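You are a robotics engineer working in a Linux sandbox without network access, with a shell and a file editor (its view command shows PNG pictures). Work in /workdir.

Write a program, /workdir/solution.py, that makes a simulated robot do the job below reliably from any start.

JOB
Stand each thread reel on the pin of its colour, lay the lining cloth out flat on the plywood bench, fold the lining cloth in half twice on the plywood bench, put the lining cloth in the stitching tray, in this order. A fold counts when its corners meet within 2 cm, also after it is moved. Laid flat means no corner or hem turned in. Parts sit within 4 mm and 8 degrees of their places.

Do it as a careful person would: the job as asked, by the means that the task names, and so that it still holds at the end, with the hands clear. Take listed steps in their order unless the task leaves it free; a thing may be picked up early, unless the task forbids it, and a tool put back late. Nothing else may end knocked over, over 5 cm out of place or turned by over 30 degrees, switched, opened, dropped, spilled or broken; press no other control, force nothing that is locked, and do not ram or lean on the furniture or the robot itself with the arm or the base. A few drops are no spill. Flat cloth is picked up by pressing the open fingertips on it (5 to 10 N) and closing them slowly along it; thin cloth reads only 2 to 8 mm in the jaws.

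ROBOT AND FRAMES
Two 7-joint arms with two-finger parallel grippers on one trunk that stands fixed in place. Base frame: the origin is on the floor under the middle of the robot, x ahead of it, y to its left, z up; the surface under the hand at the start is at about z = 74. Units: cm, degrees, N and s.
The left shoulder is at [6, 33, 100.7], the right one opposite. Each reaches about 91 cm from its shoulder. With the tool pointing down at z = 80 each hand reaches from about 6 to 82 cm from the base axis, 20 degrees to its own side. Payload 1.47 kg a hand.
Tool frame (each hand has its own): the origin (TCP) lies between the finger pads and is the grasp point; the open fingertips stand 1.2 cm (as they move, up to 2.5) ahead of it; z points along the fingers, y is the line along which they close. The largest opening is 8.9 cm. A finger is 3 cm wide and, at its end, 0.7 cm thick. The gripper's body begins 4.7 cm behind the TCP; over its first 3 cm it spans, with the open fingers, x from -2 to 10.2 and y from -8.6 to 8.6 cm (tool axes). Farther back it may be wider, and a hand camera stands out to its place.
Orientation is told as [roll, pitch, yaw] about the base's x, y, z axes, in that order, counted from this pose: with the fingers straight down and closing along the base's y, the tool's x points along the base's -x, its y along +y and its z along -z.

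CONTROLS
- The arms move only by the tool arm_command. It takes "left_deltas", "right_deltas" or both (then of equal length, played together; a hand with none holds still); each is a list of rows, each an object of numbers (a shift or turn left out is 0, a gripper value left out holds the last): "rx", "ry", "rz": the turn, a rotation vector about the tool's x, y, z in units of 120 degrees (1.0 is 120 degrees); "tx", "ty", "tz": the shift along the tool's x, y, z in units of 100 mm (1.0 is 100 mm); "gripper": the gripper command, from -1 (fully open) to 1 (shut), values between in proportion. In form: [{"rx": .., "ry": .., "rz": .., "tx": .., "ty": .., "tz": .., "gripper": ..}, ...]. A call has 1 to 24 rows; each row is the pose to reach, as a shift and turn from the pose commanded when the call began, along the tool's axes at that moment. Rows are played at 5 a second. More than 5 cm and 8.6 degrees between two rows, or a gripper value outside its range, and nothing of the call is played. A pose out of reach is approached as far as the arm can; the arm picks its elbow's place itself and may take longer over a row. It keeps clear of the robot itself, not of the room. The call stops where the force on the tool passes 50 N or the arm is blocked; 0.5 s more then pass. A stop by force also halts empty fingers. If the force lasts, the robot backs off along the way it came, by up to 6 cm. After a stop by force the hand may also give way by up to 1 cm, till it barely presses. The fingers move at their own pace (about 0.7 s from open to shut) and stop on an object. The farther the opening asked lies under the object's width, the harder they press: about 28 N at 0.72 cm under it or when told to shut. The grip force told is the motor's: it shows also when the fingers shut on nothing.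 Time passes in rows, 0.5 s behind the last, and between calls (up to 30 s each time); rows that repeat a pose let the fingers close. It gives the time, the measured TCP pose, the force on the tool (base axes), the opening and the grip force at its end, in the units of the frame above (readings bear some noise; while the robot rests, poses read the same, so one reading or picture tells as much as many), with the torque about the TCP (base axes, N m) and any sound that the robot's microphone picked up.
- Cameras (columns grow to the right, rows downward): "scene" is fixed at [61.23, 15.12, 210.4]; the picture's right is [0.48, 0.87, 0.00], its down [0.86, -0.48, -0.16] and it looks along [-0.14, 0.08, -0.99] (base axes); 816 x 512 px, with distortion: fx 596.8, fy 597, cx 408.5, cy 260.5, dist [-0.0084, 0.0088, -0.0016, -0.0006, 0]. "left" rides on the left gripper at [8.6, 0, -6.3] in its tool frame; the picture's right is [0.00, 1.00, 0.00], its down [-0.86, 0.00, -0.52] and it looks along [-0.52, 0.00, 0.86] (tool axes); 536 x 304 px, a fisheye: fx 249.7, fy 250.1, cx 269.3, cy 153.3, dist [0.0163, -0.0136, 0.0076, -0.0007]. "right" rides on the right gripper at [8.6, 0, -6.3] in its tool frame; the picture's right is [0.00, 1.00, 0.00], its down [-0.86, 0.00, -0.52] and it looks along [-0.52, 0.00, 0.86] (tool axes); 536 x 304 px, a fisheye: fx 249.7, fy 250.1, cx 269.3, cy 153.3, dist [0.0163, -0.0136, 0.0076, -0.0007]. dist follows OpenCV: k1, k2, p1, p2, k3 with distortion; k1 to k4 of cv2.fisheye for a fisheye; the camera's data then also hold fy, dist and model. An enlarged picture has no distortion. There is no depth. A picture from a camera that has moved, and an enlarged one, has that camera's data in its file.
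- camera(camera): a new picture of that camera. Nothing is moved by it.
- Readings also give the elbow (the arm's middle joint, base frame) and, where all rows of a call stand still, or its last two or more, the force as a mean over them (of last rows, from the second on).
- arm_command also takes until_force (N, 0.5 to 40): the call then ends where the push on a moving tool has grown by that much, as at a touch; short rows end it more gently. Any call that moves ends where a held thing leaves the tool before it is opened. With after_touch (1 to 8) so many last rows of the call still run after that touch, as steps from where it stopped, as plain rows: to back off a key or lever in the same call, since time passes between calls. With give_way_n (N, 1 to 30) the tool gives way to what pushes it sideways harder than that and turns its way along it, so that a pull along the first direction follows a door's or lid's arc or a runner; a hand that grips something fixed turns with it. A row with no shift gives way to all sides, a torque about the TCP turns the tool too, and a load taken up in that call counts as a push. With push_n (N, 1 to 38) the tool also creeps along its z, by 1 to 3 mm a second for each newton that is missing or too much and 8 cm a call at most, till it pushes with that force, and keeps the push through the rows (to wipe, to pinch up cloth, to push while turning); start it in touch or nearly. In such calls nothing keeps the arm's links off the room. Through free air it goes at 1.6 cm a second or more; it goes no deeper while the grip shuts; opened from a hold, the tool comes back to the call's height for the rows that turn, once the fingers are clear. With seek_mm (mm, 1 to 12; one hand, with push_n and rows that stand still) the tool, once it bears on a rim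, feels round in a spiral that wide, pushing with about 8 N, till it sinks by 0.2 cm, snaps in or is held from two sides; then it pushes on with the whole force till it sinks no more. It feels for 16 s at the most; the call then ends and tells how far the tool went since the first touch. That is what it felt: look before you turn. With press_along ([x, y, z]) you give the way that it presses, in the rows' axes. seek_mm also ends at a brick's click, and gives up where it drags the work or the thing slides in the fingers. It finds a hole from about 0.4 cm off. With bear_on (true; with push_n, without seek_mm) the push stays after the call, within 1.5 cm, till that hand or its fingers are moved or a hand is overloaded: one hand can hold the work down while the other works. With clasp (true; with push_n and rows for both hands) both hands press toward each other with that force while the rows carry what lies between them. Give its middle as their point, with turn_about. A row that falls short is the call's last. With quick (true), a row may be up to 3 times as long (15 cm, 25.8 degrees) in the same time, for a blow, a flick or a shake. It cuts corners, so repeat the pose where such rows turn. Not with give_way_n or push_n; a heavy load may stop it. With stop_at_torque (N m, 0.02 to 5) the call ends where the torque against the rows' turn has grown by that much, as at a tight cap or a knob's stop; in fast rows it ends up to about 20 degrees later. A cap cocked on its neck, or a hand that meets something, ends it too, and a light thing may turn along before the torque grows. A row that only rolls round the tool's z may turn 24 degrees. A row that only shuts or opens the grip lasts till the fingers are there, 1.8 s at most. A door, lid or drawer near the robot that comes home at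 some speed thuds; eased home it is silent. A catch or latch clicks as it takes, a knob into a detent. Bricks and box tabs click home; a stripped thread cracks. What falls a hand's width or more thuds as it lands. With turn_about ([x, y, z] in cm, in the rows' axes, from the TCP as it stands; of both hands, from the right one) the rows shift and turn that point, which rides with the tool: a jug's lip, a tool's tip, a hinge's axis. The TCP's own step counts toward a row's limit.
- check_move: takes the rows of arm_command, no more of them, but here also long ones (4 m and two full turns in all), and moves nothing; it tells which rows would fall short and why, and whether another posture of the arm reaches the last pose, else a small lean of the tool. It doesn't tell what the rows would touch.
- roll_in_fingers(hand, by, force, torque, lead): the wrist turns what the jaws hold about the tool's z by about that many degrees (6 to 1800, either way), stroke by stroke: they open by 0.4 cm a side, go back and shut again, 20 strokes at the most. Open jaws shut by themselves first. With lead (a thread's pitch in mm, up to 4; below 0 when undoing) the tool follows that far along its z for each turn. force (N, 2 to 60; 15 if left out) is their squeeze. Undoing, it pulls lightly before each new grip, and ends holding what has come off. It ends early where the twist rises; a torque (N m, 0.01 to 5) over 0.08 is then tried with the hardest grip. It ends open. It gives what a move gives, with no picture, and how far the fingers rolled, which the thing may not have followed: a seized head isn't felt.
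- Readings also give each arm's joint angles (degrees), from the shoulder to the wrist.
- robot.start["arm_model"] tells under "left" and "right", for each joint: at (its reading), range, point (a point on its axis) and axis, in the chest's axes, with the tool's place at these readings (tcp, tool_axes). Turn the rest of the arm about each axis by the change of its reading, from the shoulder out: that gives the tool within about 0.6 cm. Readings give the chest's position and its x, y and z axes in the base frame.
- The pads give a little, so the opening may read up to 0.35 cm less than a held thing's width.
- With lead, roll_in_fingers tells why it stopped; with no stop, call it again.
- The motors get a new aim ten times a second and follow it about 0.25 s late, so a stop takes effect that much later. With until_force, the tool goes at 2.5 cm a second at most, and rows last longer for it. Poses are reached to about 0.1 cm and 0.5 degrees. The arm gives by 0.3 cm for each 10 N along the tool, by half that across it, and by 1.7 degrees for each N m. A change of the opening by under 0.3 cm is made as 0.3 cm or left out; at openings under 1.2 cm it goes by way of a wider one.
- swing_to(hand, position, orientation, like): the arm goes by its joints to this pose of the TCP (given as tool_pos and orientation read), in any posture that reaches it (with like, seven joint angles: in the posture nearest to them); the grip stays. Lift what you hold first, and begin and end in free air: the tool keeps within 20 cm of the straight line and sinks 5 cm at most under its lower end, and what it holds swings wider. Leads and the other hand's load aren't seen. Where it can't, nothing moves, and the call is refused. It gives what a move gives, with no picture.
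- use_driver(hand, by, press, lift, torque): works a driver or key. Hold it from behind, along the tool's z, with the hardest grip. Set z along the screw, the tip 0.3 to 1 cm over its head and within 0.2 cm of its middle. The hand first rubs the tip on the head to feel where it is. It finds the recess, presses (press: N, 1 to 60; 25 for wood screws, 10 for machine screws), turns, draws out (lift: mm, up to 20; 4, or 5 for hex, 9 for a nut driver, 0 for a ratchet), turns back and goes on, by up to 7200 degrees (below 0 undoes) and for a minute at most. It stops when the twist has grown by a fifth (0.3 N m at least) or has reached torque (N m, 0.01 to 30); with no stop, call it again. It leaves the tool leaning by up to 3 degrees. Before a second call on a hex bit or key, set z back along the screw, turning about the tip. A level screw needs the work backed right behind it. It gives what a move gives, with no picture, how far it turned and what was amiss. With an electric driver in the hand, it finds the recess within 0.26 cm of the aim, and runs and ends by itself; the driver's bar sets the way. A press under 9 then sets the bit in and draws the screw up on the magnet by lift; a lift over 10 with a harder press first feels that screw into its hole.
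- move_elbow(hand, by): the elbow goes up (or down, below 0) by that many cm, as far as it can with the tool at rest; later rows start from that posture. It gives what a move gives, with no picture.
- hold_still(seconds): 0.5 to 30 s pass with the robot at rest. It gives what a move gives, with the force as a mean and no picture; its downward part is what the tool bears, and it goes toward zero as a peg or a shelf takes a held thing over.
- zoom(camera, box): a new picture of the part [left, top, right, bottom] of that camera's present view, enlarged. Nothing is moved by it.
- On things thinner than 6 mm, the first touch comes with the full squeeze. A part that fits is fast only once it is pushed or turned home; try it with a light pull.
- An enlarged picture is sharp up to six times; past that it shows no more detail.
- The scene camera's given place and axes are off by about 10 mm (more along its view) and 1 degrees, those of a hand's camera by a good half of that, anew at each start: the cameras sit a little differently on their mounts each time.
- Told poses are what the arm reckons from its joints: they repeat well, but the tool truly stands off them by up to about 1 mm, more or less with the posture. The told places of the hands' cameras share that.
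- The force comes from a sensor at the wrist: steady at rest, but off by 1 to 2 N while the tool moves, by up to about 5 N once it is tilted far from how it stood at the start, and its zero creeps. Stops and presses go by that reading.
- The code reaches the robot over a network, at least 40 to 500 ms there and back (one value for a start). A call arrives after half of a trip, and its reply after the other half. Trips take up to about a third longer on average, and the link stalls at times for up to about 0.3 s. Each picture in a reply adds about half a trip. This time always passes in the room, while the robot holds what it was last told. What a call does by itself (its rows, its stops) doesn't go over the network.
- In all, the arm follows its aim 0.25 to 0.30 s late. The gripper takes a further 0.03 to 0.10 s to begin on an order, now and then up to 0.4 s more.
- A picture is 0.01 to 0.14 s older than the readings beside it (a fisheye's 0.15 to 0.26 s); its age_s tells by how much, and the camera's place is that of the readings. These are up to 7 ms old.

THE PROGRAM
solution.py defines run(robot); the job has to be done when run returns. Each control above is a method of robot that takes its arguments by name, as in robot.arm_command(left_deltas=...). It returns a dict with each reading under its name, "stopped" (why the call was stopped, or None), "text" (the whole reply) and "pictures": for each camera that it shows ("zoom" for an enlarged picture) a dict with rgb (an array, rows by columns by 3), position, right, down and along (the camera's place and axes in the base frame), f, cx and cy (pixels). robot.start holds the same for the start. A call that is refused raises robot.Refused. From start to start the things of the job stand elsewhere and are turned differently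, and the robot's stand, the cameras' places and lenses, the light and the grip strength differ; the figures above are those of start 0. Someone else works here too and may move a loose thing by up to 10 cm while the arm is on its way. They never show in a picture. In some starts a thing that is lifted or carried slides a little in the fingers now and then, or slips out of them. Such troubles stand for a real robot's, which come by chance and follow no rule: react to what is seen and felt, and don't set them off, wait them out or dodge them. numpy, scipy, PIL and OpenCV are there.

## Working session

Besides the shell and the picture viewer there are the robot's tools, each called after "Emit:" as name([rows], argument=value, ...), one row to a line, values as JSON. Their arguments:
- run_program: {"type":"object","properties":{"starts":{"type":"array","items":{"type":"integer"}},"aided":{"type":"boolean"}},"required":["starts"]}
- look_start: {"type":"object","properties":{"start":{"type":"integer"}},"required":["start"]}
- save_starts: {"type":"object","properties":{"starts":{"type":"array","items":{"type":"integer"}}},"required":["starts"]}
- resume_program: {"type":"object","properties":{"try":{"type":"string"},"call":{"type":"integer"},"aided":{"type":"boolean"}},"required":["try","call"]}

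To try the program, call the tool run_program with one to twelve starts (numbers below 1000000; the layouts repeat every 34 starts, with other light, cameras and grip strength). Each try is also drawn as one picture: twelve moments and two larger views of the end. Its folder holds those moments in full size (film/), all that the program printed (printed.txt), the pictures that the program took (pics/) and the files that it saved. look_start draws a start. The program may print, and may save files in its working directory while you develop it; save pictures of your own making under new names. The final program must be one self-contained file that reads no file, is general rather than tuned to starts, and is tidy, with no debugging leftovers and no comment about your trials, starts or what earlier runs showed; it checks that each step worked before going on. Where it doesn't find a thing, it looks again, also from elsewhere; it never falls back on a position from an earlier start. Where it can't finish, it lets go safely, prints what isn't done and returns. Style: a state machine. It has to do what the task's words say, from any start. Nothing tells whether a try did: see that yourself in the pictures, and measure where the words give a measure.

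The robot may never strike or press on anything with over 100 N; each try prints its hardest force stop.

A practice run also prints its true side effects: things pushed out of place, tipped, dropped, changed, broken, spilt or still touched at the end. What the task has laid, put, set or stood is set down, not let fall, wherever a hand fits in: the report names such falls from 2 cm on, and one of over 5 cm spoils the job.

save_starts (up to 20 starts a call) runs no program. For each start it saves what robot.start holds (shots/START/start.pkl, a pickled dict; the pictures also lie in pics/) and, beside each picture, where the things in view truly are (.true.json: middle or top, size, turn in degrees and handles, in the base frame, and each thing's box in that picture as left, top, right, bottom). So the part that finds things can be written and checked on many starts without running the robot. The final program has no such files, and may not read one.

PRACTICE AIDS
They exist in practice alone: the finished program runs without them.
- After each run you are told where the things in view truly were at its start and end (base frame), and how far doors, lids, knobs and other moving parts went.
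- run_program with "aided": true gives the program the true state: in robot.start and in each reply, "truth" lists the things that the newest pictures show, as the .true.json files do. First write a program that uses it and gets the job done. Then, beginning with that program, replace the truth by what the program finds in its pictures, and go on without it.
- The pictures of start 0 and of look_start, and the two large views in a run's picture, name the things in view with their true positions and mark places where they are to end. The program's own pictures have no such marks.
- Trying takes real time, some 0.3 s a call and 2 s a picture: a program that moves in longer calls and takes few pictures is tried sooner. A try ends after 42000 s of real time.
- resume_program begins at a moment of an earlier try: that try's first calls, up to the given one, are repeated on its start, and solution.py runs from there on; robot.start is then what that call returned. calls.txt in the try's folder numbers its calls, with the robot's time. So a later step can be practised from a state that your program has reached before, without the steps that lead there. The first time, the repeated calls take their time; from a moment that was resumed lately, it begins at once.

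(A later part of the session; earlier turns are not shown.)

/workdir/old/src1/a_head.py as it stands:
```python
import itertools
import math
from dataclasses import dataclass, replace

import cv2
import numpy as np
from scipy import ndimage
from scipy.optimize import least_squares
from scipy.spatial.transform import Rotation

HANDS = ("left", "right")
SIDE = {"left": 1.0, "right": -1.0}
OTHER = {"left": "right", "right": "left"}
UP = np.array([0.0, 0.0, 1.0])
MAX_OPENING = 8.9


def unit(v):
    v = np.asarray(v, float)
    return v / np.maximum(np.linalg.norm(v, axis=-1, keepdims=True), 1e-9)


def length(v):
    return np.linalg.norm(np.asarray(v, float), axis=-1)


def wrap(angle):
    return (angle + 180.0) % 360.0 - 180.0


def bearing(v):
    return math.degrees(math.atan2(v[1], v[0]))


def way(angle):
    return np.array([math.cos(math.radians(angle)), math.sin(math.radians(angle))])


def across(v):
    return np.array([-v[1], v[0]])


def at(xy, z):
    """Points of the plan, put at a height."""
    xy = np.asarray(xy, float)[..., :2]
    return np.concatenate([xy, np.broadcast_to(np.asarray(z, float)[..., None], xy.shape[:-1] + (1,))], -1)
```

```bash
cd /workdir; cat src/h_cloth.py
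```

```text
# ---------------------------------------------------------------- states: the cloth

PINCH_OPENING, STROKE_START = 5.5, 2.2
ARM_GIVE = 0.035  # cm for each newton
LAYER = 0.1  # cm of pressed cloth
CLOTH_AREA = CLOTH_SIDES[0] * CLOTH_SIDES[1]
P = dict(opening=(5.0, 7.0), force=(10.0, 14.0), lean=(20.0, 20.0), drag=(1.0, 1.0), inset=(2.0, 2.0), first=False, prelift=0.0,
         depth=3.0, carry="edge", carryforce=10.0, carryopen=6.0,
         corner=3.0, bisect=True, heapbisect=False, iron=True, laydrag=5.0, flip=True, step=-0.15)


@dataclass(frozen=True)
class Pinch:
    """Both fingers pressed on the cloth, to meet at a spot. They move evenly; or one stays on the
    spot, higher by a step, while the other sweeps toward it."""
    spot: np.ndarray
    sweep: np.ndarray
    opening: float
    force: float = 10.0
    layers: int = 1
    step: float = None

    def pose(self, turn, opening, z):
        if self.step is None:
            return turn.touching(at(self.spot, z + LAYER * (self.layers - 1)), opening)
        tip = math.degrees(math.asin(self.step / (opening + 1.4)))
        return turn.leaning(tip * self.sweep).touching(at(self.spot - opening / 2 * self.sweep, z), opening)


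class ClothStates:
    """The states that lay the cloth out, fold it and put it in the tray."""

    def begin_cloth(self):
        self.place.heap = []
        self.fallback = self.recover_cloth
        return self.look_at_cloth

    def look_at_cloth(self):
        """Tells from the cloth's outline how far the job has come, and so what is next."""
        last, self.cloth = self.cloth, self.place.cloth_outline()
        self.folds = self.folds_seen()
        if self.folds is None or self.folds > len(self.closed):
            self.folds, self.closed = None, []
            gain = self.cloth.area - (last.area if last else 0.0)
            if self.nearly_flat() and (not self.smoothed or self.smoothed < 3 and gain > 8.0):
                return self.smooth_cloth
            self.tries["stuck"] = 0 if gain > 0.04 * self.cloth.area else self.tries["stuck"] + 1
            return self.lift_cloth
        self.closed = self.closed[:self.folds]
        if self.folds < 2:
            return self.fold_cloth
        return None if self.place.in_tray(self.cloth.rim) else self.carry_cloth

    def folds_seen(self):
        """How often the cloth is neatly folded, 0 if it lies flat; None if it is neither."""
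        sides = self.cloth.sides
        for halved in itertools.product((0, 1), (0, 1)):
            folds = sum(halved)
            wanted = np.tile(np.divide(CLOTH_SIDES, np.exp2(halved)), 2)
            off = min(np.abs(np.roll(sides, k) - wanted).max() for k in (0, 1))
            if max(off, self.cloth.unevenness) < (1.1, 2.0, 2.5)[folds]:
                return folds
        return None

    def nearly_flat(self):
        return self.cloth.area > 0.88 * CLOTH_AREA and self.cloth.unevenness < 4.0

    def cloth_routes(self, options, **how):
        if not all(options.values()):
            return []
        if len(options) == 1:
            how["other"] = self.place.parking(OTHER[next(iter(options))]).postures
        return self.body.routes_together(options, PINCH_OPENING, self.place.blocks(), **how)

    def pinch_options(self, hand, pinches, outboard, onward):
        """The ways to take one of some pinches and go on, best with the camera outboard; onward
        yields costs and further poses for a pinch and a turn of the tool."""
        grips = []
        for (rank, pinch), side, tilt in itertools.product(enumerate(pinches), (90, -90), (0, 7, -7, 16, -16, 28, -28, 42)):
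            turn = self.body.arm[hand].unwound(Pose.tilted(at(pinch.spot, BENCH_Z), bearing(pinch.sweep) + side, tilt))
            grip = pinch.pose(turn, pinch.opening, BENCH_Z)
            cost = abs(tilt) + 40 * rank + 10 * (way(turn.heading) @ outboard < 0)
            grips.append((cost, [grip.at_height(TRAVEL_Z), grip], (pinch, turn)))
        clear = [route.keys for route in self.body.routes(hand, grips, PINCH_OPENING, self.place.blocks()) if route.room > 0]
        grips = sorted((grip for grip in grips if any(grip[1] is keys for keys in clear)), key=lambda grip: grip[0])
        return [(cost + more, keys + poses, note) for cost, keys, note in grips[:9] for more, poses in onward(*note)]

    def approach(self, routes):
        for hand in set(HANDS) - {route.hand for route in routes}:
            self.place.park(hand)
        for route in sorted(routes, key=lambda route: -route.keys[0].pos[0]):
            self.place.go(route)
        self.body.move({**{route.hand: route.keys[1].raised(7.0) for route in routes},
                        "open": {route.hand: route.note[0].opening for route in routes}})

    def press(self, grips):
        """Puts the open fingers down on the cloth. grips: for each hand a pinch and the turn of the
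        tool. Returns the poses aimed at, and the height to which each hand has to go for its force."""
        body = self.body

        def poses(z):
            return {hand: pinch.pose(turn, pinch.opening, z) for hand, (pinch, turn) in grips.items()}

        free = {hand: body.force(hand)[2] for hand in grips}
        body.move({**poses(BENCH_Z + 1.8), "speed": 10.0, "open": {hand: pinch.opening for hand, (pinch, _) in grips.items()}},
                  {**poses(BENCH_Z), "speed": 4.0})
        return poses(BENCH_Z), {
            hand: BENCH_Z + ARM_GIVE * np.clip(body.force(hand)[2] - free[hand] - pinch.force, -20.0, 10.0 * (pinch.step is None))
            for hand, (pinch, _) in grips.items()}

    def pinch(self, grips):
        """Presses the open fingers on the cloth, shuts them along the bench and eases off."""
        aims, heights = self.press(grips)
        tracks = {}
        for hand, (pinch, turn) in grips.items():
            openings = [pinch.opening, *np.linspace(pinch.opening, 0.0, P.get("rows", 11)), 0.0, 0.0]
            tracks[hand] = [(pinch.pose(turn, opening, heights[hand] if opening > 0.3 else BENCH_Z + 0.2), opening)
                            for opening in openings]
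        self.holding = {**self.holding, **grips}
        self.body.check(self.body.play(tracks, aims))
        self.note_holds()

    def note_holds(self):
        self.holding = {hand: grip for hand, grip in self.holding.items() if self.body.opening(hand) > 0.05}

    def stroke(self, grips):
        """Presses the fingers on the cloth, opens them along the bench and takes them up."""
        aims, heights = self.press({hand: (replace(pinch, opening=STROKE_START), turn) for hand, (pinch, turn) in grips.items()})
        tracks = {}
        for hand, (pinch, turn) in grips.items():
            z = heights[hand]
            steps = [(opening, z) for opening in np.linspace(STROKE_START, pinch.opening, 7)]
            steps += [(pinch.opening, height) for height in (z, z + 1.0, *np.linspace(z + 4.0, TRAVEL_Z - 2.0, 4))]
            tracks[hand] = [(pinch.pose(turn, opening, height), opening) for opening, height in steps]
        self.body.check(self.body.play(tracks, aims))

    def let_cloth_go(self, grips, iron):
        """Opens the fingers just over the bench, perhaps irons out the ridge that they held, and takes them up."""
        def leg(opening, z, **more):
            return {**{hand: pinch.pose(turn, opening, z) for hand, (pinch, turn) in grips.items()},
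                    "open": dict.fromkeys(grips, opening), **more}

        legs = [leg(STROKE_START, BENCH_Z + 0.7, speed=3.0, wait=0.2)]
        legs += [leg(opening, BENCH_Z + (0.0 if iron else 0.7), speed=3.0) for opening in np.linspace(STROKE_START, 6.5, 5)]
        self.body.move(*legs, leg(6.5, BENCH_Z + 3.0, speed=8.0), leg(6.5, TRAVEL_Z - 2.0))
        self.holding = {}

    # Laying it out.

    def places_to_lay(self, width, front=28.0):
        """Frames for the cloth's near edge on the bare bench, the best first."""
        place = self.place
        depth = CLOTH_SIDES[int(width < np.mean(CLOTH_SIDES))]
        shape = Grid((0.0, -0.5), (1.01, 0.51), 1 / 16).points(0.0)[..., :2].reshape(-1, 2) * [depth, width]
        frames = [Frame(place.corner + [ahead, aside], turn) for ahead in (3.0, 5.5, 8.0, 11.0)
                  for aside in np.arange(45.0, 95.0) for turn in range(-20, 21, 4)]
        blocks = [block(place.tray.centre, TRAY_HALF, yaw=place.tray.yaw, rounding=1.0), *place.board_blocks()]
        points = np.array([frame.place(shape) for frame in frames])
        free = gaps(at(points, BENCH_Z - 30.0), blocks).min(1)
        nearest = points[..., 0].min(1)
        cost = (4 * np.maximum(2.5 - free, 0) - 0.3 * np.minimum(free, 6.0) + 6 * np.maximum(place.corner[0] + 2.5 - nearest, 0)
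                + 0.3 * np.abs(nearest - front) + np.array([abs(f.yaw) / 5 + abs(f.centre[1]) / 10 for f in frames]))
        best = []
        for k in np.argsort(cost)[:400]:
            if all(length(frames[k].centre - f.centre) + abs(frames[k].yaw - f.yaw) / 4 > 2.4 for f in best):
                best.append(frames[k])
        return best[:14]

    def lift_routes(self, tips):
        """Routes on which hands take tips of the cloth and hold it up between them, ready to be stretched."""
        points = {hand: tip.point for hand, tip in tips.items()}
        middle = self.cloth.rim.mean(0)
        chords = {hand: points.get(OTHER[hand], middle) - points[hand] for hand in tips}
        width = np.clip(length(chords["left"]) - 5.0, 17.0, 30.0) if len(tips) == 2 else 0.0
        hang = self.lane.place([26.0, 0.0])
        options = {}
        for hand, tip in tips.items():
            toward = 1 if (tip.ways[0] - tip.ways[1]) @ chords[hand] > 0 else -1
            along = tip.ways[toward < 0]
            swing = wrap(-90 * SIDE[hand] - bearing(chords[hand])) + wrap(bearing(chords[hand]) - bearing(along))
            end = hang + [0.0, SIDE[hand] * width / 2]
            turned = width / 2 * unit(unit(-chords[hand]) + [0.0, SIDE[hand]])
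            midway = (np.mean(list(points.values()), 0) + hang) / 2 + turned

            def onward(pinch, turn, arm=self.body.arm[hand], swing=swing * (width > 0), midway=midway, end=end):
                for lean in (0.0, 25.0):
                    yield lean / 5, [turn.touching(at(pinch.spot, BENCH_Z + 9.0)),
                                     arm.reaching(at(midway, 102.0), turn.heading + swing / 2, lean * way(arm.outward(midway))),
                                     arm.reaching(at(end, 122.0), turn.heading + swing, lean * way(arm.outward(end)))]

            inward, halving = toward * across(along), unit(np.add(*tip.ways))
            pinches = [Pinch(tip.point + (2.0 + skew / 40) * along + 4.0 * inward, way(skew) @ [inward, along], PINCH_OPENING, step=0.0)
                       for skew in (0.0, 40.0)]
            if P["bisect" if self.cloth.area > 0.6 * CLOTH_AREA else "heapbisect"]:
                pinches.insert(0, Pinch(tip.point + P["corner"] * halving, across(halving), 2 * P["corner"] - 1.0))
            options[hand] = self.pinch_options(hand, pinches, -halving, onward)
        return self.cloth_routes(options)

    def lays_away(self, routes):
        """Whether the cloth is to be trailed away from the robot. That keeps its upper side up, or
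        turns it over if what is turned in could not be stroked out from above."""
        if len(routes) < 2 or self.cloth.area < 0.7 * CLOTH_AREA:
            return False
        spots = {route.hand: route.note[0].spot for route in routes}
        behind = (self.cloth.rim.mean(0) - spots["right"]) @ across(spots["left"] - spots["right"]) > 0
        return behind != bool(self.smoothed and P["flip"])

    def lift_choices(self):
        """Yields lists of ways to take the cloth, the best first: by two tips, or else by one."""
        cloth = self.cloth
        pairs = [pair for pair in itertools.combinations(cloth.tips, 2) if length(pair[0].point - pair[1].point) > 17]
        pairs.sort(key=lambda pair: -cloth.worth(*pair))
        stuck = self.tries["stuck"] % 4 if cloth.area < 0.8 * CLOTH_AREA else 0
        for pair in pairs[stuck // 2:8] if stuck < 3 else []:
            yield [dict(zip(HANDS, pair)), dict(zip(HANDS, pair[::-1]))]
        for tip in sorted(cloth.tips, key=lambda tip: -tip.quality):
            yield [{hand: tip} for hand in HANDS]

    def lift_cloth(self):
        """Takes the cloth by what look like the ends of an edge, holds it up and stretches it."""
        body = self.body
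        self.lane = self.places_to_lay(CLOTH_SIDES[0])[0]
        plans = (list(filter(None, map(self.lift_routes, ways))) for ways in self.lift_choices())
        routes = min(next(filter(None, plans), [[]]), key=lambda routes: total_price(routes) + 30 * self.lays_away(routes))
        if not routes:
            raise Setback("no hand can take the lining cloth")
        self.away, self.turning_over, self.smoothed = self.lays_away(routes), bool(self.smoothed and P["flip"]), 0
        self.approach(routes)
        grips = {route.hand: route.note for route in routes}
        self.pinch(grips)
        missed = {hand: (replace(pinch, spot=pinch.spot + 2.0 * unit(self.cloth.rim.mean(0) - pinch.spot)), turn)
                  for hand, (pinch, turn) in grips.items() if hand not in self.holding}
        if missed:
            body.move({hand: body.pose(hand).raised(2.0) for hand in missed})
            self.pinch(missed)
        if len(self.holding) < len(routes):
            raise Setback("the lining cloth is not in the fingers")
        body.move(*[{route.hand: route.keys[k] for route in routes} for k in (2, 3, 4)])
        if len(routes) == 2:
            spare = (np.hypot(*CLOTH_SIDES) - 6.0 - length(routes[0].keys[4].tips - routes[1].keys[4].tips)) / 2
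            body.attempt({r.hand: r.keys[4].shifted([0.0, SIDE[r.hand] * spare]) for r in routes}, speed=2.5,
                         until_force=2.5)
        return self.lay_cloth

    def lay_routes(self, frame, width, away, drag):
        """Routes to trail the hanging cloth out in a frame, toward the robot or away from it."""
        span = CLOTH_SIDES[int(width + 4.0 < np.mean(CLOTH_SIDES))]
        hang, back = span - 2.0 + 4.0 * (width < 28.0), frame.axes[0] * (-1 if away else 1)
        options = {}
        for hand in self.holding:
            arm, here = self.body.arm[hand], self.body.pose(hand)
            spot, heading = frame.place([span - 2.5 if away else 2.5, SIDE[hand] * width / 2]), here.heading + frame.yaw
            letting = Pinch(spot, way(heading + 90), 6.5)
            start = at(spot + (hang + drag + 2.0) * back, BENCH_Z + hang + 2.5 + min(drag, 0.0) / 2)
            options[hand] = []
            for tilt, tip, lean in itertools.product((0, 14, -14, 28, -28), (0, 15, -15), (0, 20, 40)):
                turn = Pose.tilted(here.pos, heading, tilt).leaning(tip * letting.sweep)
                keys = [here, arm.reaching(start, heading, lean * back), turn.touching(at(spot + 4.0 * back, BENCH_Z + 3.5)),
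                        letting.pose(turn, 0.0, BENCH_Z + 0.7), letting.pose(turn, letting.opening, BENCH_Z), turn.to(at(spot, TRAVEL_Z))]
                options[hand].append((abs(tilt) + 3 * abs(tip) + lean / 2, keys, (letting, turn)))
        return self.cloth_routes(options, onward=True)

    def lay_cloth(self):
        """Lowers the hanging cloth while drawing it along, so that it trails out on the bench."""
        body = self.body
        self.note_holds()
        if not self.holding:
            return self.recover_cloth
        for hand in set(HANDS) - set(self.holding):
            self.place.park(hand)
        width = length(body.pose("left").tips - body.pose("right").tips) - 0.8 if len(self.holding) == 2 else 0.0
        frames = self.places_to_lay(np.clip(width + 4.0, *CLOTH_SIDES))
        widths = sorted({min(width, side - 3.0) for side in CLOTH_SIDES}, reverse=True)
        ways = [(frame, widths[0], True, drag) for frame in frames[:5] for drag in (P["laydrag"], 0.0) if self.away]
        ways += [(frame, w, False, drag) for w in widths for frame in frames for drag in (P["laydrag"], 0.0, -8.0)]
        way_laid, routes = next(((how, routes) for how in ways for routes in [self.lay_routes(*how)] if routes), (None, None))
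        if not routes:
            raise Setback("there is no way to lay the lining cloth down")
        self.way_laid = way_laid
        out, low, down = ({route.hand: route.keys[k] for route in routes} for k in (1, 2, 3))
        body.move({**out, "wait": 0.4}, low, {**down, "speed": 8.0})
        ridged = all(pinch.step is None for pinch, _ in self.holding.values())
        self.let_cloth_go({route.hand: route.note for route in routes},
                          P["iron"] and ridged and not self.turning_over and way_laid[2] == self.away)
        return self.look_at_cloth

    def strokes(self):
        """The strokes toward the places where the cloth is shortest of its whole outline."""
        cloth, wanting = self.cloth, []
        for corner, ahead, back, side in cloth.whole_corners():
            near = cloth.shortfall(corner)
            inward = unit(max(near @ ahead, 0.3) * ahead + max(near @ back, 0.3) * back)
            aside = sum(1.5 * max(1 - 1.414 * (inward @ edge), 0.0) * edge for edge in (ahead, back))
            wanting.append((length(near) + 0.6, corner + aside, inward, length(near)))
            for point in corner + np.linspace(7.0, side - 7.0, 9)[:, None] * ahead:
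                short = length(cloth.shortfall(point))
                wanting.append((short, point, across(ahead), short))
        strokes = []
        for need, point, inward, short in sorted(wanting, key=lambda want: -want[0]):
            opening = min(2 * short + 4.5, MAX_OPENING)
            if need > 1.3 and all(length(point - s.spot + s.opening * s.sweep) > 13.0 for s in strokes):
                strokes.append(Pinch(point + opening * inward, inward, opening, 7.0, step=P["step"]))
        return strokes[:4]

    def smooth_cloth(self):
        """Strokes out what is turned in: one finger holds the cloth while the other moves toward the edge."""
        self.smoothed += 1
        for stroke in sorted(self.strokes(), key=lambda stroke: stroke.spot[1]):
            def onward(pinch, turn):
                yield 0.0, [pinch.pose(turn, STROKE_START, BENCH_Z)]

            plans = [self.cloth_routes({hand: self.pinch_options(hand, [stroke], 0 * stroke.sweep, onward)}) for hand in HANDS]
            for route in sorted(itertools.chain(*plans), key=lambda route: route.price)[:1]:
                self.place.park(OTHER[route.hand])
                self.place.go(route)
                self.stroke({route.hand: route.note})
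        return self.look_at_cloth

    # Folding it.

    def trailing(self, hand, spot, back, turn, hang, drag, lean, z):
        """The poses to lower a hanging fold to a spot so that it trails out behind, and to leave it."""
        arm = self.body.arm[hand]
        poses = [arm.reaching(at(spot + run * back, z + height), turn.heading, turn.lean + share * lean * back)
                 for run, height, share in ((hang + drag + 1.5, hang + 1.5, 0.0), (3.0, 2.0, 1.0), (0.0, 0.0, 1.0))]
        opened = poses[-1].touching(at(spot - 1.0 * back, z), 3.5)
        return poses + [opened, opened.at_height(TRAVEL_Z)]

    def fold_routes(self, crease, hang, folds, swing, frame):
        """Routes for both hands to lift the cloth by the ends of a crease, swing it and lay it down in a frame."""
        plans = []
        middle, back = crease.mean(0), frame.axes[0]
        for hands in (HANDS, HANDS[::-1]):
            options = {}
            for hand, end in zip(hands, crease):
                outboard = unit(end - middle)
                pinch = Pinch(end - P["inset"][folds] * outboard, across(unit(crease[1] - crease[0])), P["opening"][folds], P["force"][folds], 2 ** folds)
                spot = frame.centre + Frame(np.zeros(2), swing).place(pinch.spot - middle)

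                def onward(pinch, turn, hand=hand, spot=spot):
                    up = self.body.arm[hand].reaching(at(pinch.spot, BENCH_Z + hang + 1.0), turn.heading, turn.lean)
                    for lean in (P["lean"][folds], 0.0, -15.0):
                        yield abs(lean - P["lean"][folds]), [up] + self.trailing(
                            hand, spot, back, turn.turned(swing, turn.pos), hang - 1.0, P["drag"][folds], lean, BENCH_Z + 0.5 * 2 ** folds)

                options[hand] = self.pinch_options(hand, [pinch], outboard, onward)
            plans.append(self.cloth_routes(options))
        return min(filter(None, plans), key=total_price, default=[])

    def plan_fold(self, corners, folds):
        """The price and the routes of the best next fold."""
        plans = [(math.inf, [], [])]
        sides = length(np.roll(corners, -1, 0) - corners)
        middles = (np.roll(corners, -1, 0) + corners) / 2
        home = self.places_to_lay(CLOTH_SIDES[0])[0].place([17.0, 0.0])
        for k in [np.argmax(sides[:2] + sides[2:])] if folds else (0, 1):
            crease, hang = middles[k::2], sides[k::2].mean() / 2
            for swing, sign in itertools.product((0.0, 35.0, -35.0), (1, -1)):
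                yaw = bearing(crease[1] - crease[0]) + swing + 90 * sign
                frame = Frame(home - (hang / 2 - 1.5) * way(yaw), yaw)
                if min(plan[0] for plan in plans) < abs(swing):
                    continue
                routes = self.fold_routes(crease, hang, folds, swing, frame)
                if routes:
                    half = length(crease[1] - crease[0]) / 2
                    laid = frame.place([(-1.5, -half), (hang - 1.5, -half), (hang - 1.5, half), (-1.5, half)])
                    closed = [Frame(np.zeros(2), swing).place(side) for side in self.closed] + [-way(yaw)]
                    then = getattr(self.carry_route(laid, closed), "price", 500) / 4 if folds else 0.0
                    plans.append((total_price(routes) + abs(swing) / 3 + then + 25 * (hang < 20.0 and not folds), routes, closed))
        return min(plans, key=lambda plan: plan[0])

    def put_fold_down(self, routes):
        body = self.body
        *hung, low, down, opened, clear = ({route.hand: route.keys[k] for route in routes} for k in range(2, len(routes[0].keys)))
        body.move(*hung, {"wait": 0.4}, speed=14.0)
        body.move(low, {**down, "speed": 6.0}, speed=12.0)
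        body.move({**opened, "open": dict.fromkeys(opened, 3.5), "speed": 3.0, "wait": 0.2}, clear)
        self.holding = {}
        return self.look_at_cloth

    def fold_cloth(self):
        body = self.body
        _, routes, closed = self.plan_fold(self.cloth.corners, self.folds)
        self.tries["pinches"] += 1
        if not routes or self.tries["pinches"] > 4:
            self.tries["pinches"] = 0
            return self.lift_cloth
        self.approach(routes)
        grips = {route.hand: route.note for route in routes}
        order = sorted(HANDS, key=lambda hand: -grips[hand][0].spot @ self.closed[0]) if self.folds else HANDS
        for hands in [order[:1], order[1:]] if self.folds and P["first"] else [order]:
            self.pinch({hand: grips[hand] for hand in hands})
            if len(hands) == 1 and hands[0] == order[0] and P["prelift"]:
                body.move({order[0]: body.pose(order[0]).raised(P["prelift"])}, speed=8.0)
        if len(self.holding) < 2 or self.folds and not self.single[order[1]] + 0.065 < body.opening(order[1]) < 0.8:
            self.let_cloth_go(grips, True)
            return self.look_at_cloth
        self.single = {hand: min(body.opening(hand), 0.22) for hand in HANDS}
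        self.closed, self.tries["pinches"] = closed, 0
        return self.put_fold_down(routes)

    # Putting it away.

    def carry_poses(self, hand, pinch, turn, inward, span):
        """Yields costs and poses to lay the folded cloth, held at the middle of a side, in the tray."""
        arm, tray = self.body.arm[hand], self.place.tray
        hanging = span - 2.0
        for quarter, lean in itertools.product(range(4), (0.0, 20.0)):
            back = way(tray.yaw + 90 * quarter)
            swing = wrap(bearing(back) - bearing(inward))
            spot = tray.place(TRAY_BAY) + (2.0 - span / 2) * back
            start = hanging + TRAY_BAY_HALF[quarter % 2] - span / 2 - 1.8
            poses = [turn.touching(at(pinch.spot + 0.3 * hanging * inward, BENCH_Z + 0.7 * hanging)),
                     arm.reaching(at(pinch.spot + 0.5 * hanging * inward, 85.0 + hanging), turn.heading)]
            for run, z in ((start, 85.0 + hanging), (start, TRAY_FLOOR_Z + hanging + 1.5),
                           (3.0, TRAY_FLOOR_Z + 3.5), (0.0, TRAY_FLOOR_Z + 1.0)):
                poses.append(arm.reaching(at(spot + run * back, z), turn.heading + swing, lean * back * (run < start)))
            opened = poses[-1].touching(at(spot, TRAY_FLOOR_Z + 1.0), 3.5)
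            cost = abs(swing) / 10 + 1.5 * length(poses[-1].lean) + 4 * (quarter % 2 == 0)
            yield cost, poses + [opened, opened.at_height(TRAVEL_Z)]

    def carry_route(self, corners, closed):
        """The best route for a hand to take the folded cloth by the middle of its last fold."""
        middles = (np.roll(corners, -1, 0) + corners) / 2
        k = np.argmax(middles @ closed[-1])
        inward, span = across(unit(corners[k - 3] - corners[k])), length(middles[k - 2] - middles[k])
        pinch = Pinch(middles[k] + 2.0 * inward, across(inward), P["carryopen"], P["carryforce"], 4)
        plans = [self.cloth_routes({hand: self.pinch_options(hand, [pinch], -inward, lambda *grip: self.carry_poses(hand, *grip, inward, span))})
                 for hand in HANDS]
        return min(itertools.chain(*plans), key=lambda route: route.price, default=None)

    def carry_cloth(self):
        route = self.carry_route(self.cloth.corners, self.closed)
        if route is None:
            return self.lift_cloth
        self.approach([route])
        self.pinch({route.hand: route.note})
        if not self.holding:
            raise Setback("the lining cloth is not in the fingers")
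        return self.put_fold_down([route])

    def recover_cloth(self):
        """After a setback: a hanging cloth is laid down, a low one let go; then hands up and another look."""
        body = self.body
        self.note_holds()
        self.tries["hanging"] += 1
        if any(body.pose(hand).pos[2] > TRAVEL_Z for hand in self.holding) and self.tries["hanging"] % 3:
            return self.lay_cloth
        if self.holding:
            body.attempt({hand: body.pose(hand).at_height(BENCH_Z + 4.0) for hand in self.holding}, until_force=8)
        body.move({"open": dict.fromkeys(HANDS, PINCH_OPENING), "wait": 0.6})
        self.holding = {}
        for hand in HANDS:
            body.withdraw(hand, TRAVEL_Z, self.place.blocks())
        return self.look_at_cloth
```

```bash
cd /workdir; cat src/a_head.py src/b_arm.py
```

```text
import itertools
import math
from collections import Counter
from contextlib import suppress
from dataclasses import dataclass, replace
from functools import cached_property

import cv2
import numpy as np
from scipy import ndimage
from scipy.optimize import least_squares
from scipy.spatial.transform import Rotation

HANDS = ("left", "right")
SIDE = {"left": 1.0, "right": -1.0}
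OTHER = {"left": "right", "right": "left"}
UP = np.array([0.0, 0.0, 1.0])
MAX_OPENING = 8.9

# Sizes of the things of the job, in cm.
BENCH_Z, BENCH_DEPTH, BENCH_WIDTH = 74.0, 79.0, 116.5
BOARD_HALF, BOARD_THICKNESS = (15.0, 4.0), 0.9
REEL_RADIUS, REEL_HEIGHT, BORE_RADIUS = 1.5, 5.6, 0.46
TRAY_HALF, TRAY_RIM_Z, TRAY_FLOOR_Z = (14.0, 19.0), 77.5, 74.5
TRAY_BAY, TRAY_BAY_HALF = (0.0, -3.5), (13.0, 14.5)
PIN_ROW, PIN_SPACING, PIN_TOP_Z = 14.7, 5.4, 79.5
DISC_RADIUS, DISC_Z = 2.2, 76.0
SEATED_TOP_Z = DISC_Z + REEL_HEIGHT
CLOTH_SIDES, CLOTH_THICKNESS = (37.1, 43.0), 0.2
COLOURS = ("pink", "black", "white", "blue", "yellow")


def unit(v):
    v = np.asarray(v, float)
    return v / np.maximum(np.linalg.norm(v, axis=-1, keepdims=True), 1e-9)


def length(v):
    return np.linalg.norm(np.asarray(v, float), axis=-1)


def wrap(angle):
    return (angle + 180.0) % 360.0 - 180.0


def bearing(v):
    return math.degrees(math.atan2(v[1], v[0]))


def way(angle):
    return np.array([math.cos(math.radians(angle)), math.sin(math.radians(angle))])


def across(v):
    return np.array([-v[1], v[0]])


def at(xy, z):
    """Points of the plan, put at a height."""
    xy = np.asarray(xy, float)[..., :2]
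    return np.concatenate([xy, np.broadcast_to(np.asarray(z, float)[..., None], xy.shape[:-1] + (1,))], -1)


def turning(vector):
    """The matrix of a rotation vector in degrees."""
    return cv2.Rodrigues(np.radians(np.asarray(vector, float)))[0]


def spokes(count):
    angles = np.arange(count) * 2 * np.pi / count
    return np.column_stack([np.cos(angles), np.sin(angles)])


# ---------------------------------------------------------------- arm model

# The stretched right arm, seen from its shoulder; the left one is its mirror image.
JOINT_POINTS = np.array([[0, 0, 0], [0, 0, 0], [0, 0, 29.3], [5.25, 0, 29.3],
                         [-2.5, 0, 63.55], [-2.5, 0, 63.55], [-10.1, 0, 73.25]])
TCP_POINT = np.array([-10.1, 0, 88.25])
JOINT_LOW = np.array([-168, -62, -168, 22, -168, -88, -168])
JOINT_HIGH = np.array([168, 112, 168, 172, 168, 170, 168])
# Balls that cover the links: link, middle, radius.
ARM_BALLS = np.array([
    [1, 0, 6, 0, 7], [1, 0, 5, 9, 6], [1, 0, 0, 17, 6], [2, 2, 1, 24, 6], [2, 5.25, 2, 29.3, 6],
    [3, 5.25, -7, 29.3, 6], [3, 1, -7, 34, 5.5], [3, -2.5, -4, 38, 5.5], [3, -2.5, 0, 42, 5.5],
    [4, -2.5, 0, 48, 5], [4, -2.5, -3.5, 54, 4], [4, -2.5, -6, 59, 4], [4, -2.5, -5, 63.55, 5],
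    [5, -2.5, 0, 63.55, 5], [5, -2.5, 5, 63.55, 5], [5, -10.1, 4, 63.55, 5], [5, -10.1, 0, 64.5, 5],
    [5, -10.1, 0, 70, 5]])
# Balls that cover the gripper and its camera, in the tool's frame.
HAND_BALLS = np.array([
    [0, 0, -13, 4.2], [0, 2.6, -9.5, 3], [0, -2.6, -9.5, 3], [0, 0, -6.7, 2.2],
    [5.5, 0, -12, 1.8], [8.8, 0, -10, 1.8], [9.0, 1.0, -7.0, 2.2], [9.0, -1.0, -7.0, 2.2], [-4, 0, -13, 3.2]])
# The same for a finger: x, out from its pad, back from its tip, radius.
FINGER_BALLS = np.array([
    [1.05, 0.35, 0.5, 0.55], [-1.05, 0.35, 0.5, 0.55], [0, 0.35, 0.5, 0.55],
    [0.9, 0.6, 1.9, 0.75], [-0.9, 0.6, 1.9, 0.75], [0.7, 0.9, 3.4, 1.0], [-0.7, 0.9, 3.4, 1.0],
    [0, 1.3, 4.9, 1.5], [0.9, 2.6, 6.2, 1.6], [-0.9, 2.6, 6.2, 1.6]])


@dataclass(frozen=True)
class Pose:
    """A tool pose. heading: the bearing of the camera's side with the fingers down.
    lean: the way in which the fingers are then tipped, as long as the angle in degrees."""
    pos: np.ndarray
    heading: float
    lean: tuple = (0.0, 0.0)

    @cached_property
    def axes(self):
        c, s = way(self.heading)
        upright = np.array([[c, s, 0.0], [s, -c, 0.0], [0.0, 0.0, -1.0]])
        return turning([self.lean[1], -self.lean[0], 0.0]) @ upright

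    @staticmethod
    def tilted(pos, heading, tilt=0.0):
        return Pose(np.asarray(pos, float), heading, tuple(tilt * way(heading)))

    @staticmethod
    def from_axes(pos, axes):
        lean = unit(axes[:2, 2]) * math.degrees(math.acos(np.clip(-axes[2, 2], -1, 1)))
        return Pose(np.asarray(pos, float), bearing(axes[:, 0] @ turning([lean[1], -lean[0], 0.0])), tuple(lean))

    def to(self, pos):
        return replace(self, pos=np.asarray(pos, float))

    def shifted(self, by):
        by = np.asarray(by, float)
        return self.to(self.pos + (by if len(by) == 3 else at(by, 0.0)))

    def raised(self, by):
        return self.shifted(by * UP)

    def at_height(self, z):
        return self.to(at(self.pos, z))

    def touching(self, point, opening=0.0):
        """The same turn, with the fingertips over a point and their lowest corner at its height."""
        x, y, z = self.axes.T
        return self.to(point + (1.5 * abs(x[2]) + (opening / 2 + 0.7) * abs(y[2])) * UP - tip_ahead(opening) * z)

    def turned(self, angle, about):
        """Turned about an upright line through a point."""
        turn = turning(angle * UP)
        return Pose(about + turn @ (self.pos - about), self.heading + angle, tuple(turn[:2, :2] @ self.lean))

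    def leaning(self, by):
        return replace(self, lean=tuple(np.add(self.lean, by)))

    @property
    def tips(self):
        return self.pos + tip_ahead(0.0) * self.axes[:, 2]

    def is_near(self, other):
        return length(self.pos - other.pos) < 1.0 and np.abs(self.axes - other.axes).max() < 0.2

    def blend(self, other, t):
        lean = np.array(self.lean) * (1 - t) + np.array(other.lean) * t
        return Pose(self.pos * (1 - t) + other.pos * t,
                    self.heading * (1 - t) + other.heading * t, tuple(lean))


def tip_ahead(opening):
    """How far the fingertips stand ahead of the TCP; they swing on links of 5.5 cm."""
    return np.sqrt(5.5 ** 2 - (np.asarray(opening) / 2 - 0.9) ** 2) - 3.0


class Arm:
    """Kinematics of one arm, for many postures (rows of joint angles) at once."""

    def __init__(self, hand, chest):
        self.side = SIDE[hand]
        self.shoulder = np.asarray(chest) + [6.0, 33.0 * self.side, 0.0]

    def outward(self, pos):
        return bearing(np.asarray(pos)[:2] - self.shoulder[:2])

    def unwound(self, pose, roll=0.0):
        """The same pose, with its heading within half a turn of where a roll of the wrist points."""
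        near = self.outward(pose.pos) + self.side * roll
        return replace(pose, heading=near + wrap(pose.heading - near))

    def links(self, joints):
        """Each link's turn and the place of its joint."""
        count = len(joints)
        turn = np.broadcast_to(np.eye(3), (count, 3, 3))
        place = np.broadcast_to(self.shoulder, (count, 3))
        turns, places = [], []
        for k in range(7):
            place = place + turn @ (JOINT_POINTS[k] - JOINT_POINTS[max(k - 1, 0)])
            angle = np.radians(joints[:, k]) * (1.0 if k % 2 else -self.side)
            a, b, fixed = (2, 0, 1) if k % 2 else (0, 1, 2)
            step = np.zeros((count, 3, 3))
            step[:, fixed, fixed] = 1.0
            step[:, a, a] = step[:, b, b] = np.cos(angle)
            step[:, b, a] = np.sin(angle)
            step[:, a, b] = -step[:, b, a]
            turn = turn @ step
            turns.append(turn)
            places.append(place)
        return np.stack(turns, 1), np.stack(places, 1)

    @staticmethod
    def tool(turns, places):
        return places[:, 6] + turns[:, 6] @ (TCP_POINT - JOINT_POINTS[6]), turns[:, 6] * [-1.0, -1.0, 1.0]

    def step_toward(self, joints, pos, axes, swivel=None):
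        """One least-motion step toward tool poses. With swivel (degrees, outward positive)
        the elbow is steered too. Returns the new joints and the miss before the step, in cm."""
        turns, places = self.links(joints)
        tcp, tool_axes = self.tool(turns, places)
        spin = np.where((np.arange(7) % 2 == 1)[:, None], turns[..., 1], -self.side * turns[..., 2])
        jacobian = np.concatenate([np.cross(spin, tcp[:, None] - places) / 50.0, spin], 2)
        twist = 0.5 * np.cross(tool_axes, axes, axis=1).sum(2)
        error = np.concatenate([(pos - tcp) / 50.0, twist], 1)
        miss = 50.0 * length(error)
        if swivel is not None:
            tips = np.cross(spin, spin[:, 3:4])[..., 2:] * (np.arange(7) < 3)[:, None]
            wanted = -self.side * np.sin(np.radians(swivel))
            jacobian = np.concatenate([jacobian, 0.3 * tips], 2)
            error = np.column_stack([error, 0.3 * (wanted - spin[:, 3, 2])])
        damping = 1e-4 + 0.05 * np.square(error).sum(1)
        normal = jacobian.transpose(0, 2, 1) @ jacobian + damping[:, None, None] * np.eye(error.shape[1])
        return joints + np.degrees(jacobian @ np.linalg.solve(normal, error[..., None]))[..., 0], miss

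    def wrist(self, pos, axes):
        """For tool poses: the way out from the shoulder, the tool's tilt that way, and how far out
        and up the wrist is."""
        back = pos - 24.7 * axes[..., 2] - self.shoulder
        out = unit(back[:, :2])
        tilt = np.arctan2((axes[:, :2, 2] * out).sum(1), -axes[:, 2, 2])
        return out, tilt, length(back[:, :2]) - 7.6 * np.cos(tilt), back[:, 2] - 7.6 * np.sin(tilt)

    def reaching(self, point, heading, lean=(0.0, 0.0)):
        """The pose with the shut fingertips at a point; it leans outward as far as the reach demands."""
        for more in range(0, 91, 6):
            pose = Pose(point, heading, lean).leaning(more * way(self.outward(point))).touching(point)
            if np.hypot(*self.wrist(pose.pos[None], pose.axes[None])[2:])[0] < 62.0:
                break
        return pose

    def solve(self, poses, swivel=0.0):
        """Elbow-up postures for poses, and which of them are reached within the joints' ranges."""
        pos = np.array([p.pos for p in poses])
        axes = np.array([p.axes for p in poses])
        out, tilt, radius, height = self.wrist(pos, axes)
        span = np.clip(np.hypot(radius, height), 12.0, 63.5)
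        upper, fore = 29.77, 35.12
        shoulder = np.degrees(np.arctan2(radius, height)
                              - np.arccos((upper ** 2 + span ** 2 - fore ** 2) / (2 * upper * span))) - 10.2
        elbow = 202.9 - np.degrees(np.arccos((upper ** 2 + fore ** 2 - span ** 2) / (2 * upper * fore)))
        facing = np.degrees(np.arctan2(out[:, 1], out[:, 0]))
        roll = wrap(np.array([p.heading for p in poses]) - facing)
        zero = np.zeros(len(poses))
        joints = np.column_stack([-self.side * facing, shoulder, zero, elbow, zero,
                                  180 - np.degrees(tilt) - shoulder - elbow, self.side * roll])
        for _ in range(14):
            joints, miss = self.step_toward(joints, pos, axes, swivel)
        return joints, (miss < 0.1) & self.in_range(joints)

    def follow(self, joints, paths):
        """The postures by which the arm follows paths (equally long lists of poses) from first
        postures, and which of the paths it can keep to."""
        postures, kept = [joints], np.ones(len(joints), bool)
        for poses in zip(*paths):
            pos, axes = np.array([p.pos for p in poses]), np.array([p.axes for p in poses])
            for _ in range(5):
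                joints, miss = self.step_toward(joints, pos, axes)
            postures.append(joints)
            kept &= (miss < 0.2) & self.in_range(joints)
        return np.stack(postures, 1), kept

    @staticmethod
    def in_range(joints):
        """Within the joints' ranges, and away from where shoulder or wrist lose a freedom."""
        sines, cosines = np.sin(np.radians(joints)) ** 2, np.cos(np.radians(joints)) ** 2
        return (((joints > JOINT_LOW) & (joints < JOINT_HIGH)).all(-1)
                & (sines[..., 1] + cosines[..., 2] > 0.25) & (sines[..., 5] + cosines[..., 4] > 0.15))

    def balls(self, joints, opening):
        """Middles and radii of the balls that cover arm, hand and fingers, in that order."""
        turns, places = self.links(joints)
        link = ARM_BALLS[:, 0].astype(int)
        offsets = ARM_BALLS[:, 1:4] * [1.0, -self.side, 1.0] - JOINT_POINTS[link]
        middles = places[:, link] + (turns[:, link] @ offsets[..., None])[..., 0]
        hand, radii = hand_balls(*self.tool(turns, places), opening)
        return np.concatenate([middles, hand], 1), np.concatenate([ARM_BALLS[:, 4], radii])


def hand_balls(pos, axes, opening):
    x, out, back, radius = FINGER_BALLS.T
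    fingers = [np.column_stack([x, s * (opening / 2 + out), tip_ahead(opening) - back, radius]) for s in (1, -1)]
    balls = np.vstack([HAND_BALLS, *fingers])
    return pos[:, None] + balls[:, :3] @ axes.transpose(0, 2, 1), balls[:, 3]
```

```bash
cd /workdir; cat src/c_body.py src/z_main.py
```

```text
# ---------------------------------------------------------------- motion

SWIVELS = (0.0, -25.0, 25.0)


class Setback(Exception):
    """A step has not gone as planned; the state machine looks again and decides anew."""


class NoWay(Setback):
    """An arm can't get where it should; it has touched nothing."""


def block(centre, half=(0.0, 0.0), top=300.0, bottom=0.0, yaw=0.0, rounding=0.0):
    """An upright obstacle: a box in the plan, grown by rounding."""
    return [centre[0], centre[1], *half, *way(yaw), rounding, bottom, top]


def gaps(points, blocks):
    """The distance of each point from the nearest block; below zero inside."""
    nearest = np.full(points.shape[:-1], np.inf)
    for x, y, half_x, half_y, c, s, rounding, bottom, top in blocks:
        dx, dy = points[..., 0] - x, points[..., 1] - y
        a, b = np.abs(c * dx + s * dy) - half_x, np.abs(c * dy - s * dx) - half_y
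        side = np.hypot(np.maximum(a, 0), np.maximum(b, 0)) + np.minimum(np.maximum(a, b), 0) - rounding
        over = np.maximum(points[..., 2] - top, bottom - points[..., 2])
        gap = np.hypot(np.maximum(side, 0), np.maximum(over, 0)) + np.minimum(np.maximum(side, over), 0)
        nearest = np.minimum(nearest, gap)
    return nearest


def apart(balls, other_balls):
    """The room to spare between the balls of the two arms, for each pair of postures."""
    (middles, radii), (others, other_radii) = balls, other_balls
    squares = (np.square(middles).sum(2)[:, :, None] + np.square(others).sum(2)[:, None]
               - 2 * middles @ others.transpose(0, 2, 1))
    return (np.sqrt(np.maximum(squares, 0)) - radii[:, None] - other_radii).min((1, 2)) - 2.0


def between(keys, counts):
    """The poses along key poses, so many to each leg."""
    return [a.blend(b, k / n) for a, b, n in zip(keys, keys[1:], counts) for k in range(1, n + 1)]


def steps_needed(a, b, shift, turn):
    turned = abs(b.heading - a.heading) + length(np.subtract(b.lean, a.lean))
    return max(1, math.ceil(max(length(b.pos - a.pos) / shift, turned / turn)))


def leg_counts(options):
    """How many poses each leg needs to be checked at, whichever of the options is taken."""
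    return np.max([[steps_needed(a, b, 4.0, 12.0) for a, b in zip(keys, keys[1:])]
                   for _, keys, *_ in options], 0).astype(int)


@dataclass
class Route:
    """Key poses for a hand, the postures along them, and the least room to spare in cm."""
    hand: str
    keys: list
    postures: np.ndarray
    room: float
    cost: float
    note: object = None

    @property
    def price(self):
        return self.cost + 40 * max(0.0, 1.0 - self.room)


def total_price(routes):
    return sum(route.price for route in routes)


class Body:
    """The two arms: their readings, and moves that keep clear of the blocks around them."""

    MARGINS = np.repeat([2.0, 0.7, 0.1], [len(ARM_BALLS), len(HAND_BALLS), 2 * len(FINGER_BALLS)])

    def __init__(self, robot):
        self.robot = robot
        self.readings = dict(robot.start)
        self.arm = {h: Arm(h, robot.start["chest position"]) for h in HANDS}

    def call(self, control, **arguments):
        reply = getattr(self.robot, control)(**arguments)
        self.readings.update(reply)
        return reply

    @staticmethod
    def check(reply):
        if reply["stopped"]:
            raise Setback(reply["stopped"])

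    def opening(self, hand):
        return self.readings[hand + "_width"]

    def force(self, hand):
        return np.array(self.readings[hand + "_ft_force"])

    def joints(self, hand):
        return np.array(self.readings[hand + "_joint angles"], float)

    def pose(self, hand):
        """The measured pose; its heading is unwound as the wrist joint is."""
        turn = Rotation.from_euler("xyz", self.readings[hand + "_orientation"], degrees=True)
        pose = Pose.from_axes(self.readings[hand + "_tool_pos"], turn.as_matrix() * [-1.0, 1.0, -1.0])
        return self.arm[hand].unwound(pose, self.joints(hand)[6])

    # Planning.

    def room(self, hand, postures, opening, blocks, other=None):
        """For each posture, the room to spare among blocks and beside the other arm's postures."""
        middles, radii = self.arm[hand].balls(postures.reshape(-1, 7), opening)
        spare = gaps(middles, blocks) - radii - self.MARGINS
        solid = len(ARM_BALLS) + len(HAND_BALLS)
        above = middles[:, :solid, 2] - BENCH_Z - (radii + self.MARGINS)[:solid]
        room = np.minimum(spare.min(1), above.min(1))
        if other is not None:
            room = np.minimum(room, apart((middles, radii), self.arm[OTHER[hand]].balls(other.reshape(-1, 7), opening)))
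        return room.reshape(postures.shape[:-1])

    def routes(self, hand, options, opening, blocks, other=None, counts=None, onward=False):
        """The routes for those options that a hand can follow, from any posture or onward from its
        present one. An option is a cost, a list of key poses and perhaps a note."""
        arm = self.arm[hand]
        if onward:
            swivels, first = np.zeros(len(options)), np.tile(self.joints(hand), (len(options), 1))
        else:
            swivels = np.repeat(SWIVELS, len(options))
            first, reached = arm.solve([option[1][0] for option in options] * len(SWIVELS), swivels)
            options = list(itertools.compress(options * len(SWIVELS), reached))
            swivels, first = swivels[reached], first[reached]
        if not options:
            return []
        counts = leg_counts(options) if counts is None else counts
        postures, kept = arm.follow(first, [between(option[1], counts) for option in options])
        if not kept.any():
            return []
        rooms = self.room(hand, postures[kept], opening, blocks, other).min(1)
        return [Route(hand, options[k][1], postures[k], room, options[k][0] + abs(swivels[k]) / 10, *options[k][2:])
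                for k, room in zip(np.flatnonzero(kept), rooms)]

    def clear_route(self, hand, options, opening, blocks, **how):
        """The cheapest route with room to spare, or None."""
        options = sorted(options, key=lambda option: option[0])
        for first in range(0, len(options), 40):
            routes = [r for r in self.routes(hand, options[first:first + 40], opening, blocks, **how) if r.room > 0]
            if routes:
                return min(routes, key=lambda route: route.price)
        return None

    def best_route(self, hand, options, opening, blocks):
        """The same beside the other arm as it stands; there has to be one."""
        route = self.clear_route(hand, options, opening, blocks, other=self.joints(OTHER[hand]))
        if route is None:
            raise NoWay(f"no clear route for the {hand} hand")
        return route

    def routes_together(self, options, opening, blocks, **how):
        """The cheapest routes that hands can follow in step, given options for each; none if there are none."""
        counts = leg_counts(itertools.chain(*options.values()))
        choices = []
        for hand in sorted(options, reverse=True):
            choices.append([route for route in self.routes(hand, options[hand], opening, blocks, counts=counts, **how)
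                            if route.room > 0])
            if not choices[-1]:
                return []
        balls = {id(route): self.arm[route.hand].balls(route.postures, opening) for route in itertools.chain(*choices)}
        for routes in sorted(itertools.product(*choices), key=total_price)[:400]:
            first = routes[0]
            if all(apart(balls[id(first)], balls[id(route)]).min() > 0 for route in routes[1:]):
                return list(routes)
        return []

    def swing_room(self, hand, starts, ends, blocks):
        """The room to spare along swings between postures."""
        shares = np.linspace(0.0, 1.0, 17)[:, None]
        postures = starts[:, None] * (1 - shares) + ends[:, None] * shares
        return self.room(hand, postures, self.opening(hand), blocks, self.joints(OTHER[hand]))

    # Moving.

    def swing(self, hand, posture, splits=3):
        """Goes to a posture by the joints, in parts if the tool would stray far from a straight line."""
        arm = self.arm[hand]
        postures = np.linspace(self.joints(hand), posture, 9)
        pos, axes = arm.tool(*arm.links(postures))
        strays = length(pos - np.linspace(pos[0], pos[-1], 9)).max() > 19 or pos[:, 2].min() < pos[::8, 2].min() - 4
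        if not (strays and splits):
            orientation = Rotation.from_matrix(axes[-1] * [-1.0, 1.0, -1.0]).as_euler("xyz", degrees=True)
            try:
                return self.check(self.call("swing_to", hand=hand, position=pos[-1].tolist(),
                                            orientation=orientation.tolist(), like=posture.tolist()))
            except self.robot.Refused as refusal:
                if not splits:
                    raise NoWay(str(refusal)) from refusal
        self.swing(hand, postures[4], splits - 1)
        return self.swing(hand, posture, splits - 1)

    def travel(self, route, blocks):
        """Swings a hand to the beginning of a route, by way of another posture if need be."""
        hand, arm = route.hand, self.arm[route.hand]
        start, end = self.joints(hand)[None], route.postures[:1]
        direct = self.swing_room(hand, start, end, blocks)[0]
        needed = min(direct[0] - 0.5, direct[-1] - 0.5, 0.0)
        if direct.min() < needed:
            here, there = self.pose(hand), route.keys[0]
            poses = [here.blend(there, t).shifted([ahead, aside, up]) for aside in (0.0, -12.0)
                     for ahead in (0.0, 10.0, -12.0) for up in (4.0, 10.0, -5.0, 18.0) for t in (0.5, 0.0, 1.0)]
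            stops, reached = arm.solve(poses * len(SWIVELS), np.repeat(SWIVELS, len(poses)))
            followed, kept = arm.follow(start.repeat(len(poses), 0), [between([here, pose], [8]) for pose in poses])
            stops, reached = np.vstack([stops, followed[:, -1]]), np.concatenate([reached, kept])
            room = np.minimum(self.swing_room(hand, start, stops, blocks), self.swing_room(hand, stops, end, blocks))
            room = np.where(reached, np.minimum(room.min(1), needed), -np.inf)
            if max(room.max(), direct.min()) < needed - 1.0:
                raise NoWay(f"no clear way for the {hand} arm")
            if room.max() > direct.min():
                self.swing(hand, stops[room.argmax()])
        self.swing(hand, end[0])

    def withdraw(self, hand, height, blocks):
        """Takes a hand up to a height, by the way that leaves most room."""
        here = self.pose(hand)
        ends = [here.at_height(max(height, here.pos[2])).shifted(by) for by in [(0.0, 0.0), *5.0 * spokes(8)]]
        starts = np.tile(self.joints(hand), (len(ends), 1))
        postures, kept = self.arm[hand].follow(starts, [between([here, end], [6]) for end in ends])
        room = self.room(hand, postures, self.opening(hand), blocks, self.joints(OTHER[hand]))
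        self.attempt({hand: ends[np.argmax(np.minimum(room, 0.0).mean(1) + kept)]}, speed=12.0)

    def play(self, tracks, aims=None, **options):
        """Plays lists of (pose, opening), a list for each hand, and returns the last reply. Hands
        that press on something go on from the aims that they were last given."""
        count = len(next(iter(tracks.values())))
        aims = aims or {h: self.pose(h) for h in tracks}
        for first in range(0, count, 24):
            rows = {h + "_deltas": self.rows(t[first - 1][0] if first else aims[h], t[first:first + 24])
                    for h, t in tracks.items()}
            reply = self.call("arm_command", **rows, **options)
            if reply["stopped"]:
                break
        return reply

    @staticmethod
    def rows(now, track):
        back = now.axes.T
        rows = []
        for pose, opening in track:
            shift = back @ (pose.pos - now.pos) / 10.0
            turn = Rotation.from_matrix(back @ pose.axes).as_rotvec(degrees=True) / 120.0
            row = dict(zip(("tx", "ty", "tz", "rx", "ry", "rz"), map(float, (*shift, *turn))))
            if opening is not None:
                row["gripper"] = float(np.clip(1.0 - 2.0 * opening / MAX_OPENING, -1.0, 1.0))
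            rows.append(row)
        return rows

    def attempt(self, *legs, speed=22.0, **options):
        """Goes through legs and returns the last reply. A leg maps hands to poses and may hold
        "speed" (cm/s), "open" (hands to openings) and "wait" (seconds at its end)."""
        hands = [h for h in HANDS if any(h in leg or h in leg.get("open", {}) for leg in legs)]
        last = {h: self.pose(h) for h in hands}
        tracks = {h: [] for h in hands}
        for leg in legs:
            goal = {h: leg.get(h, last[h]) for h in hands}
            count = max(steps_needed(last[h], goal[h], leg.get("speed", speed) / 5.0, 7.5) for h in hands)
            for h in hands:
                poses = between([last[h], goal[h]], [count]) + [goal[h]] * round(5 * leg.get("wait", 0))
                tracks[h] += [(pose, leg.get("open", {}).get(h)) for pose in poses]
            last = goal
        return self.play(tracks, **options)

    def move(self, *legs, **options):
        """The same for a move that must not be stopped."""
        self.check(self.attempt(*legs, **options))


# ---------------------------------------------------------------- the state machine

MOST_STATES, MOST_SETBACKS, MOST_SECONDS = 400, 40, 3000.0


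class Job(ReelStates, ClothStates):
    """Each state does one step, checks it and returns the next state. A setback leads to the
    fallback state of the present part of the job."""

    def __init__(self, robot):
        self.body = Body(robot)
        self.place = Workplace(self.body)
        self.fallback = self.survey
        self.tries = Counter()
        self.colour = self.hand = self.tilt = self.spot = self.lying = None
        self.last_seen = at(self.place.corner + [25.0, 95.0], BENCH_Z)
        self.gripping, self.barred = False, []
        self.cloth = self.folds = self.lane = self.single = None
        self.holding, self.closed, self.smoothed = {}, [], 0
        self.away = self.turning_over = False

    def run(self):
        state = self.survey
        for _ in range(MOST_STATES):
            if not state or self.tries["setbacks"] > MOST_SETBACKS or self.body.readings["time_s"] > MOST_SECONDS:
                break
            try:
                state = self.enter(state)
            except (Setback, self.body.robot.Refused):
                self.tries["setbacks"] += 1
                state = self.fallback

    def enter(self, state):
        return state()


def run(robot):
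    Job(robot).run()
```

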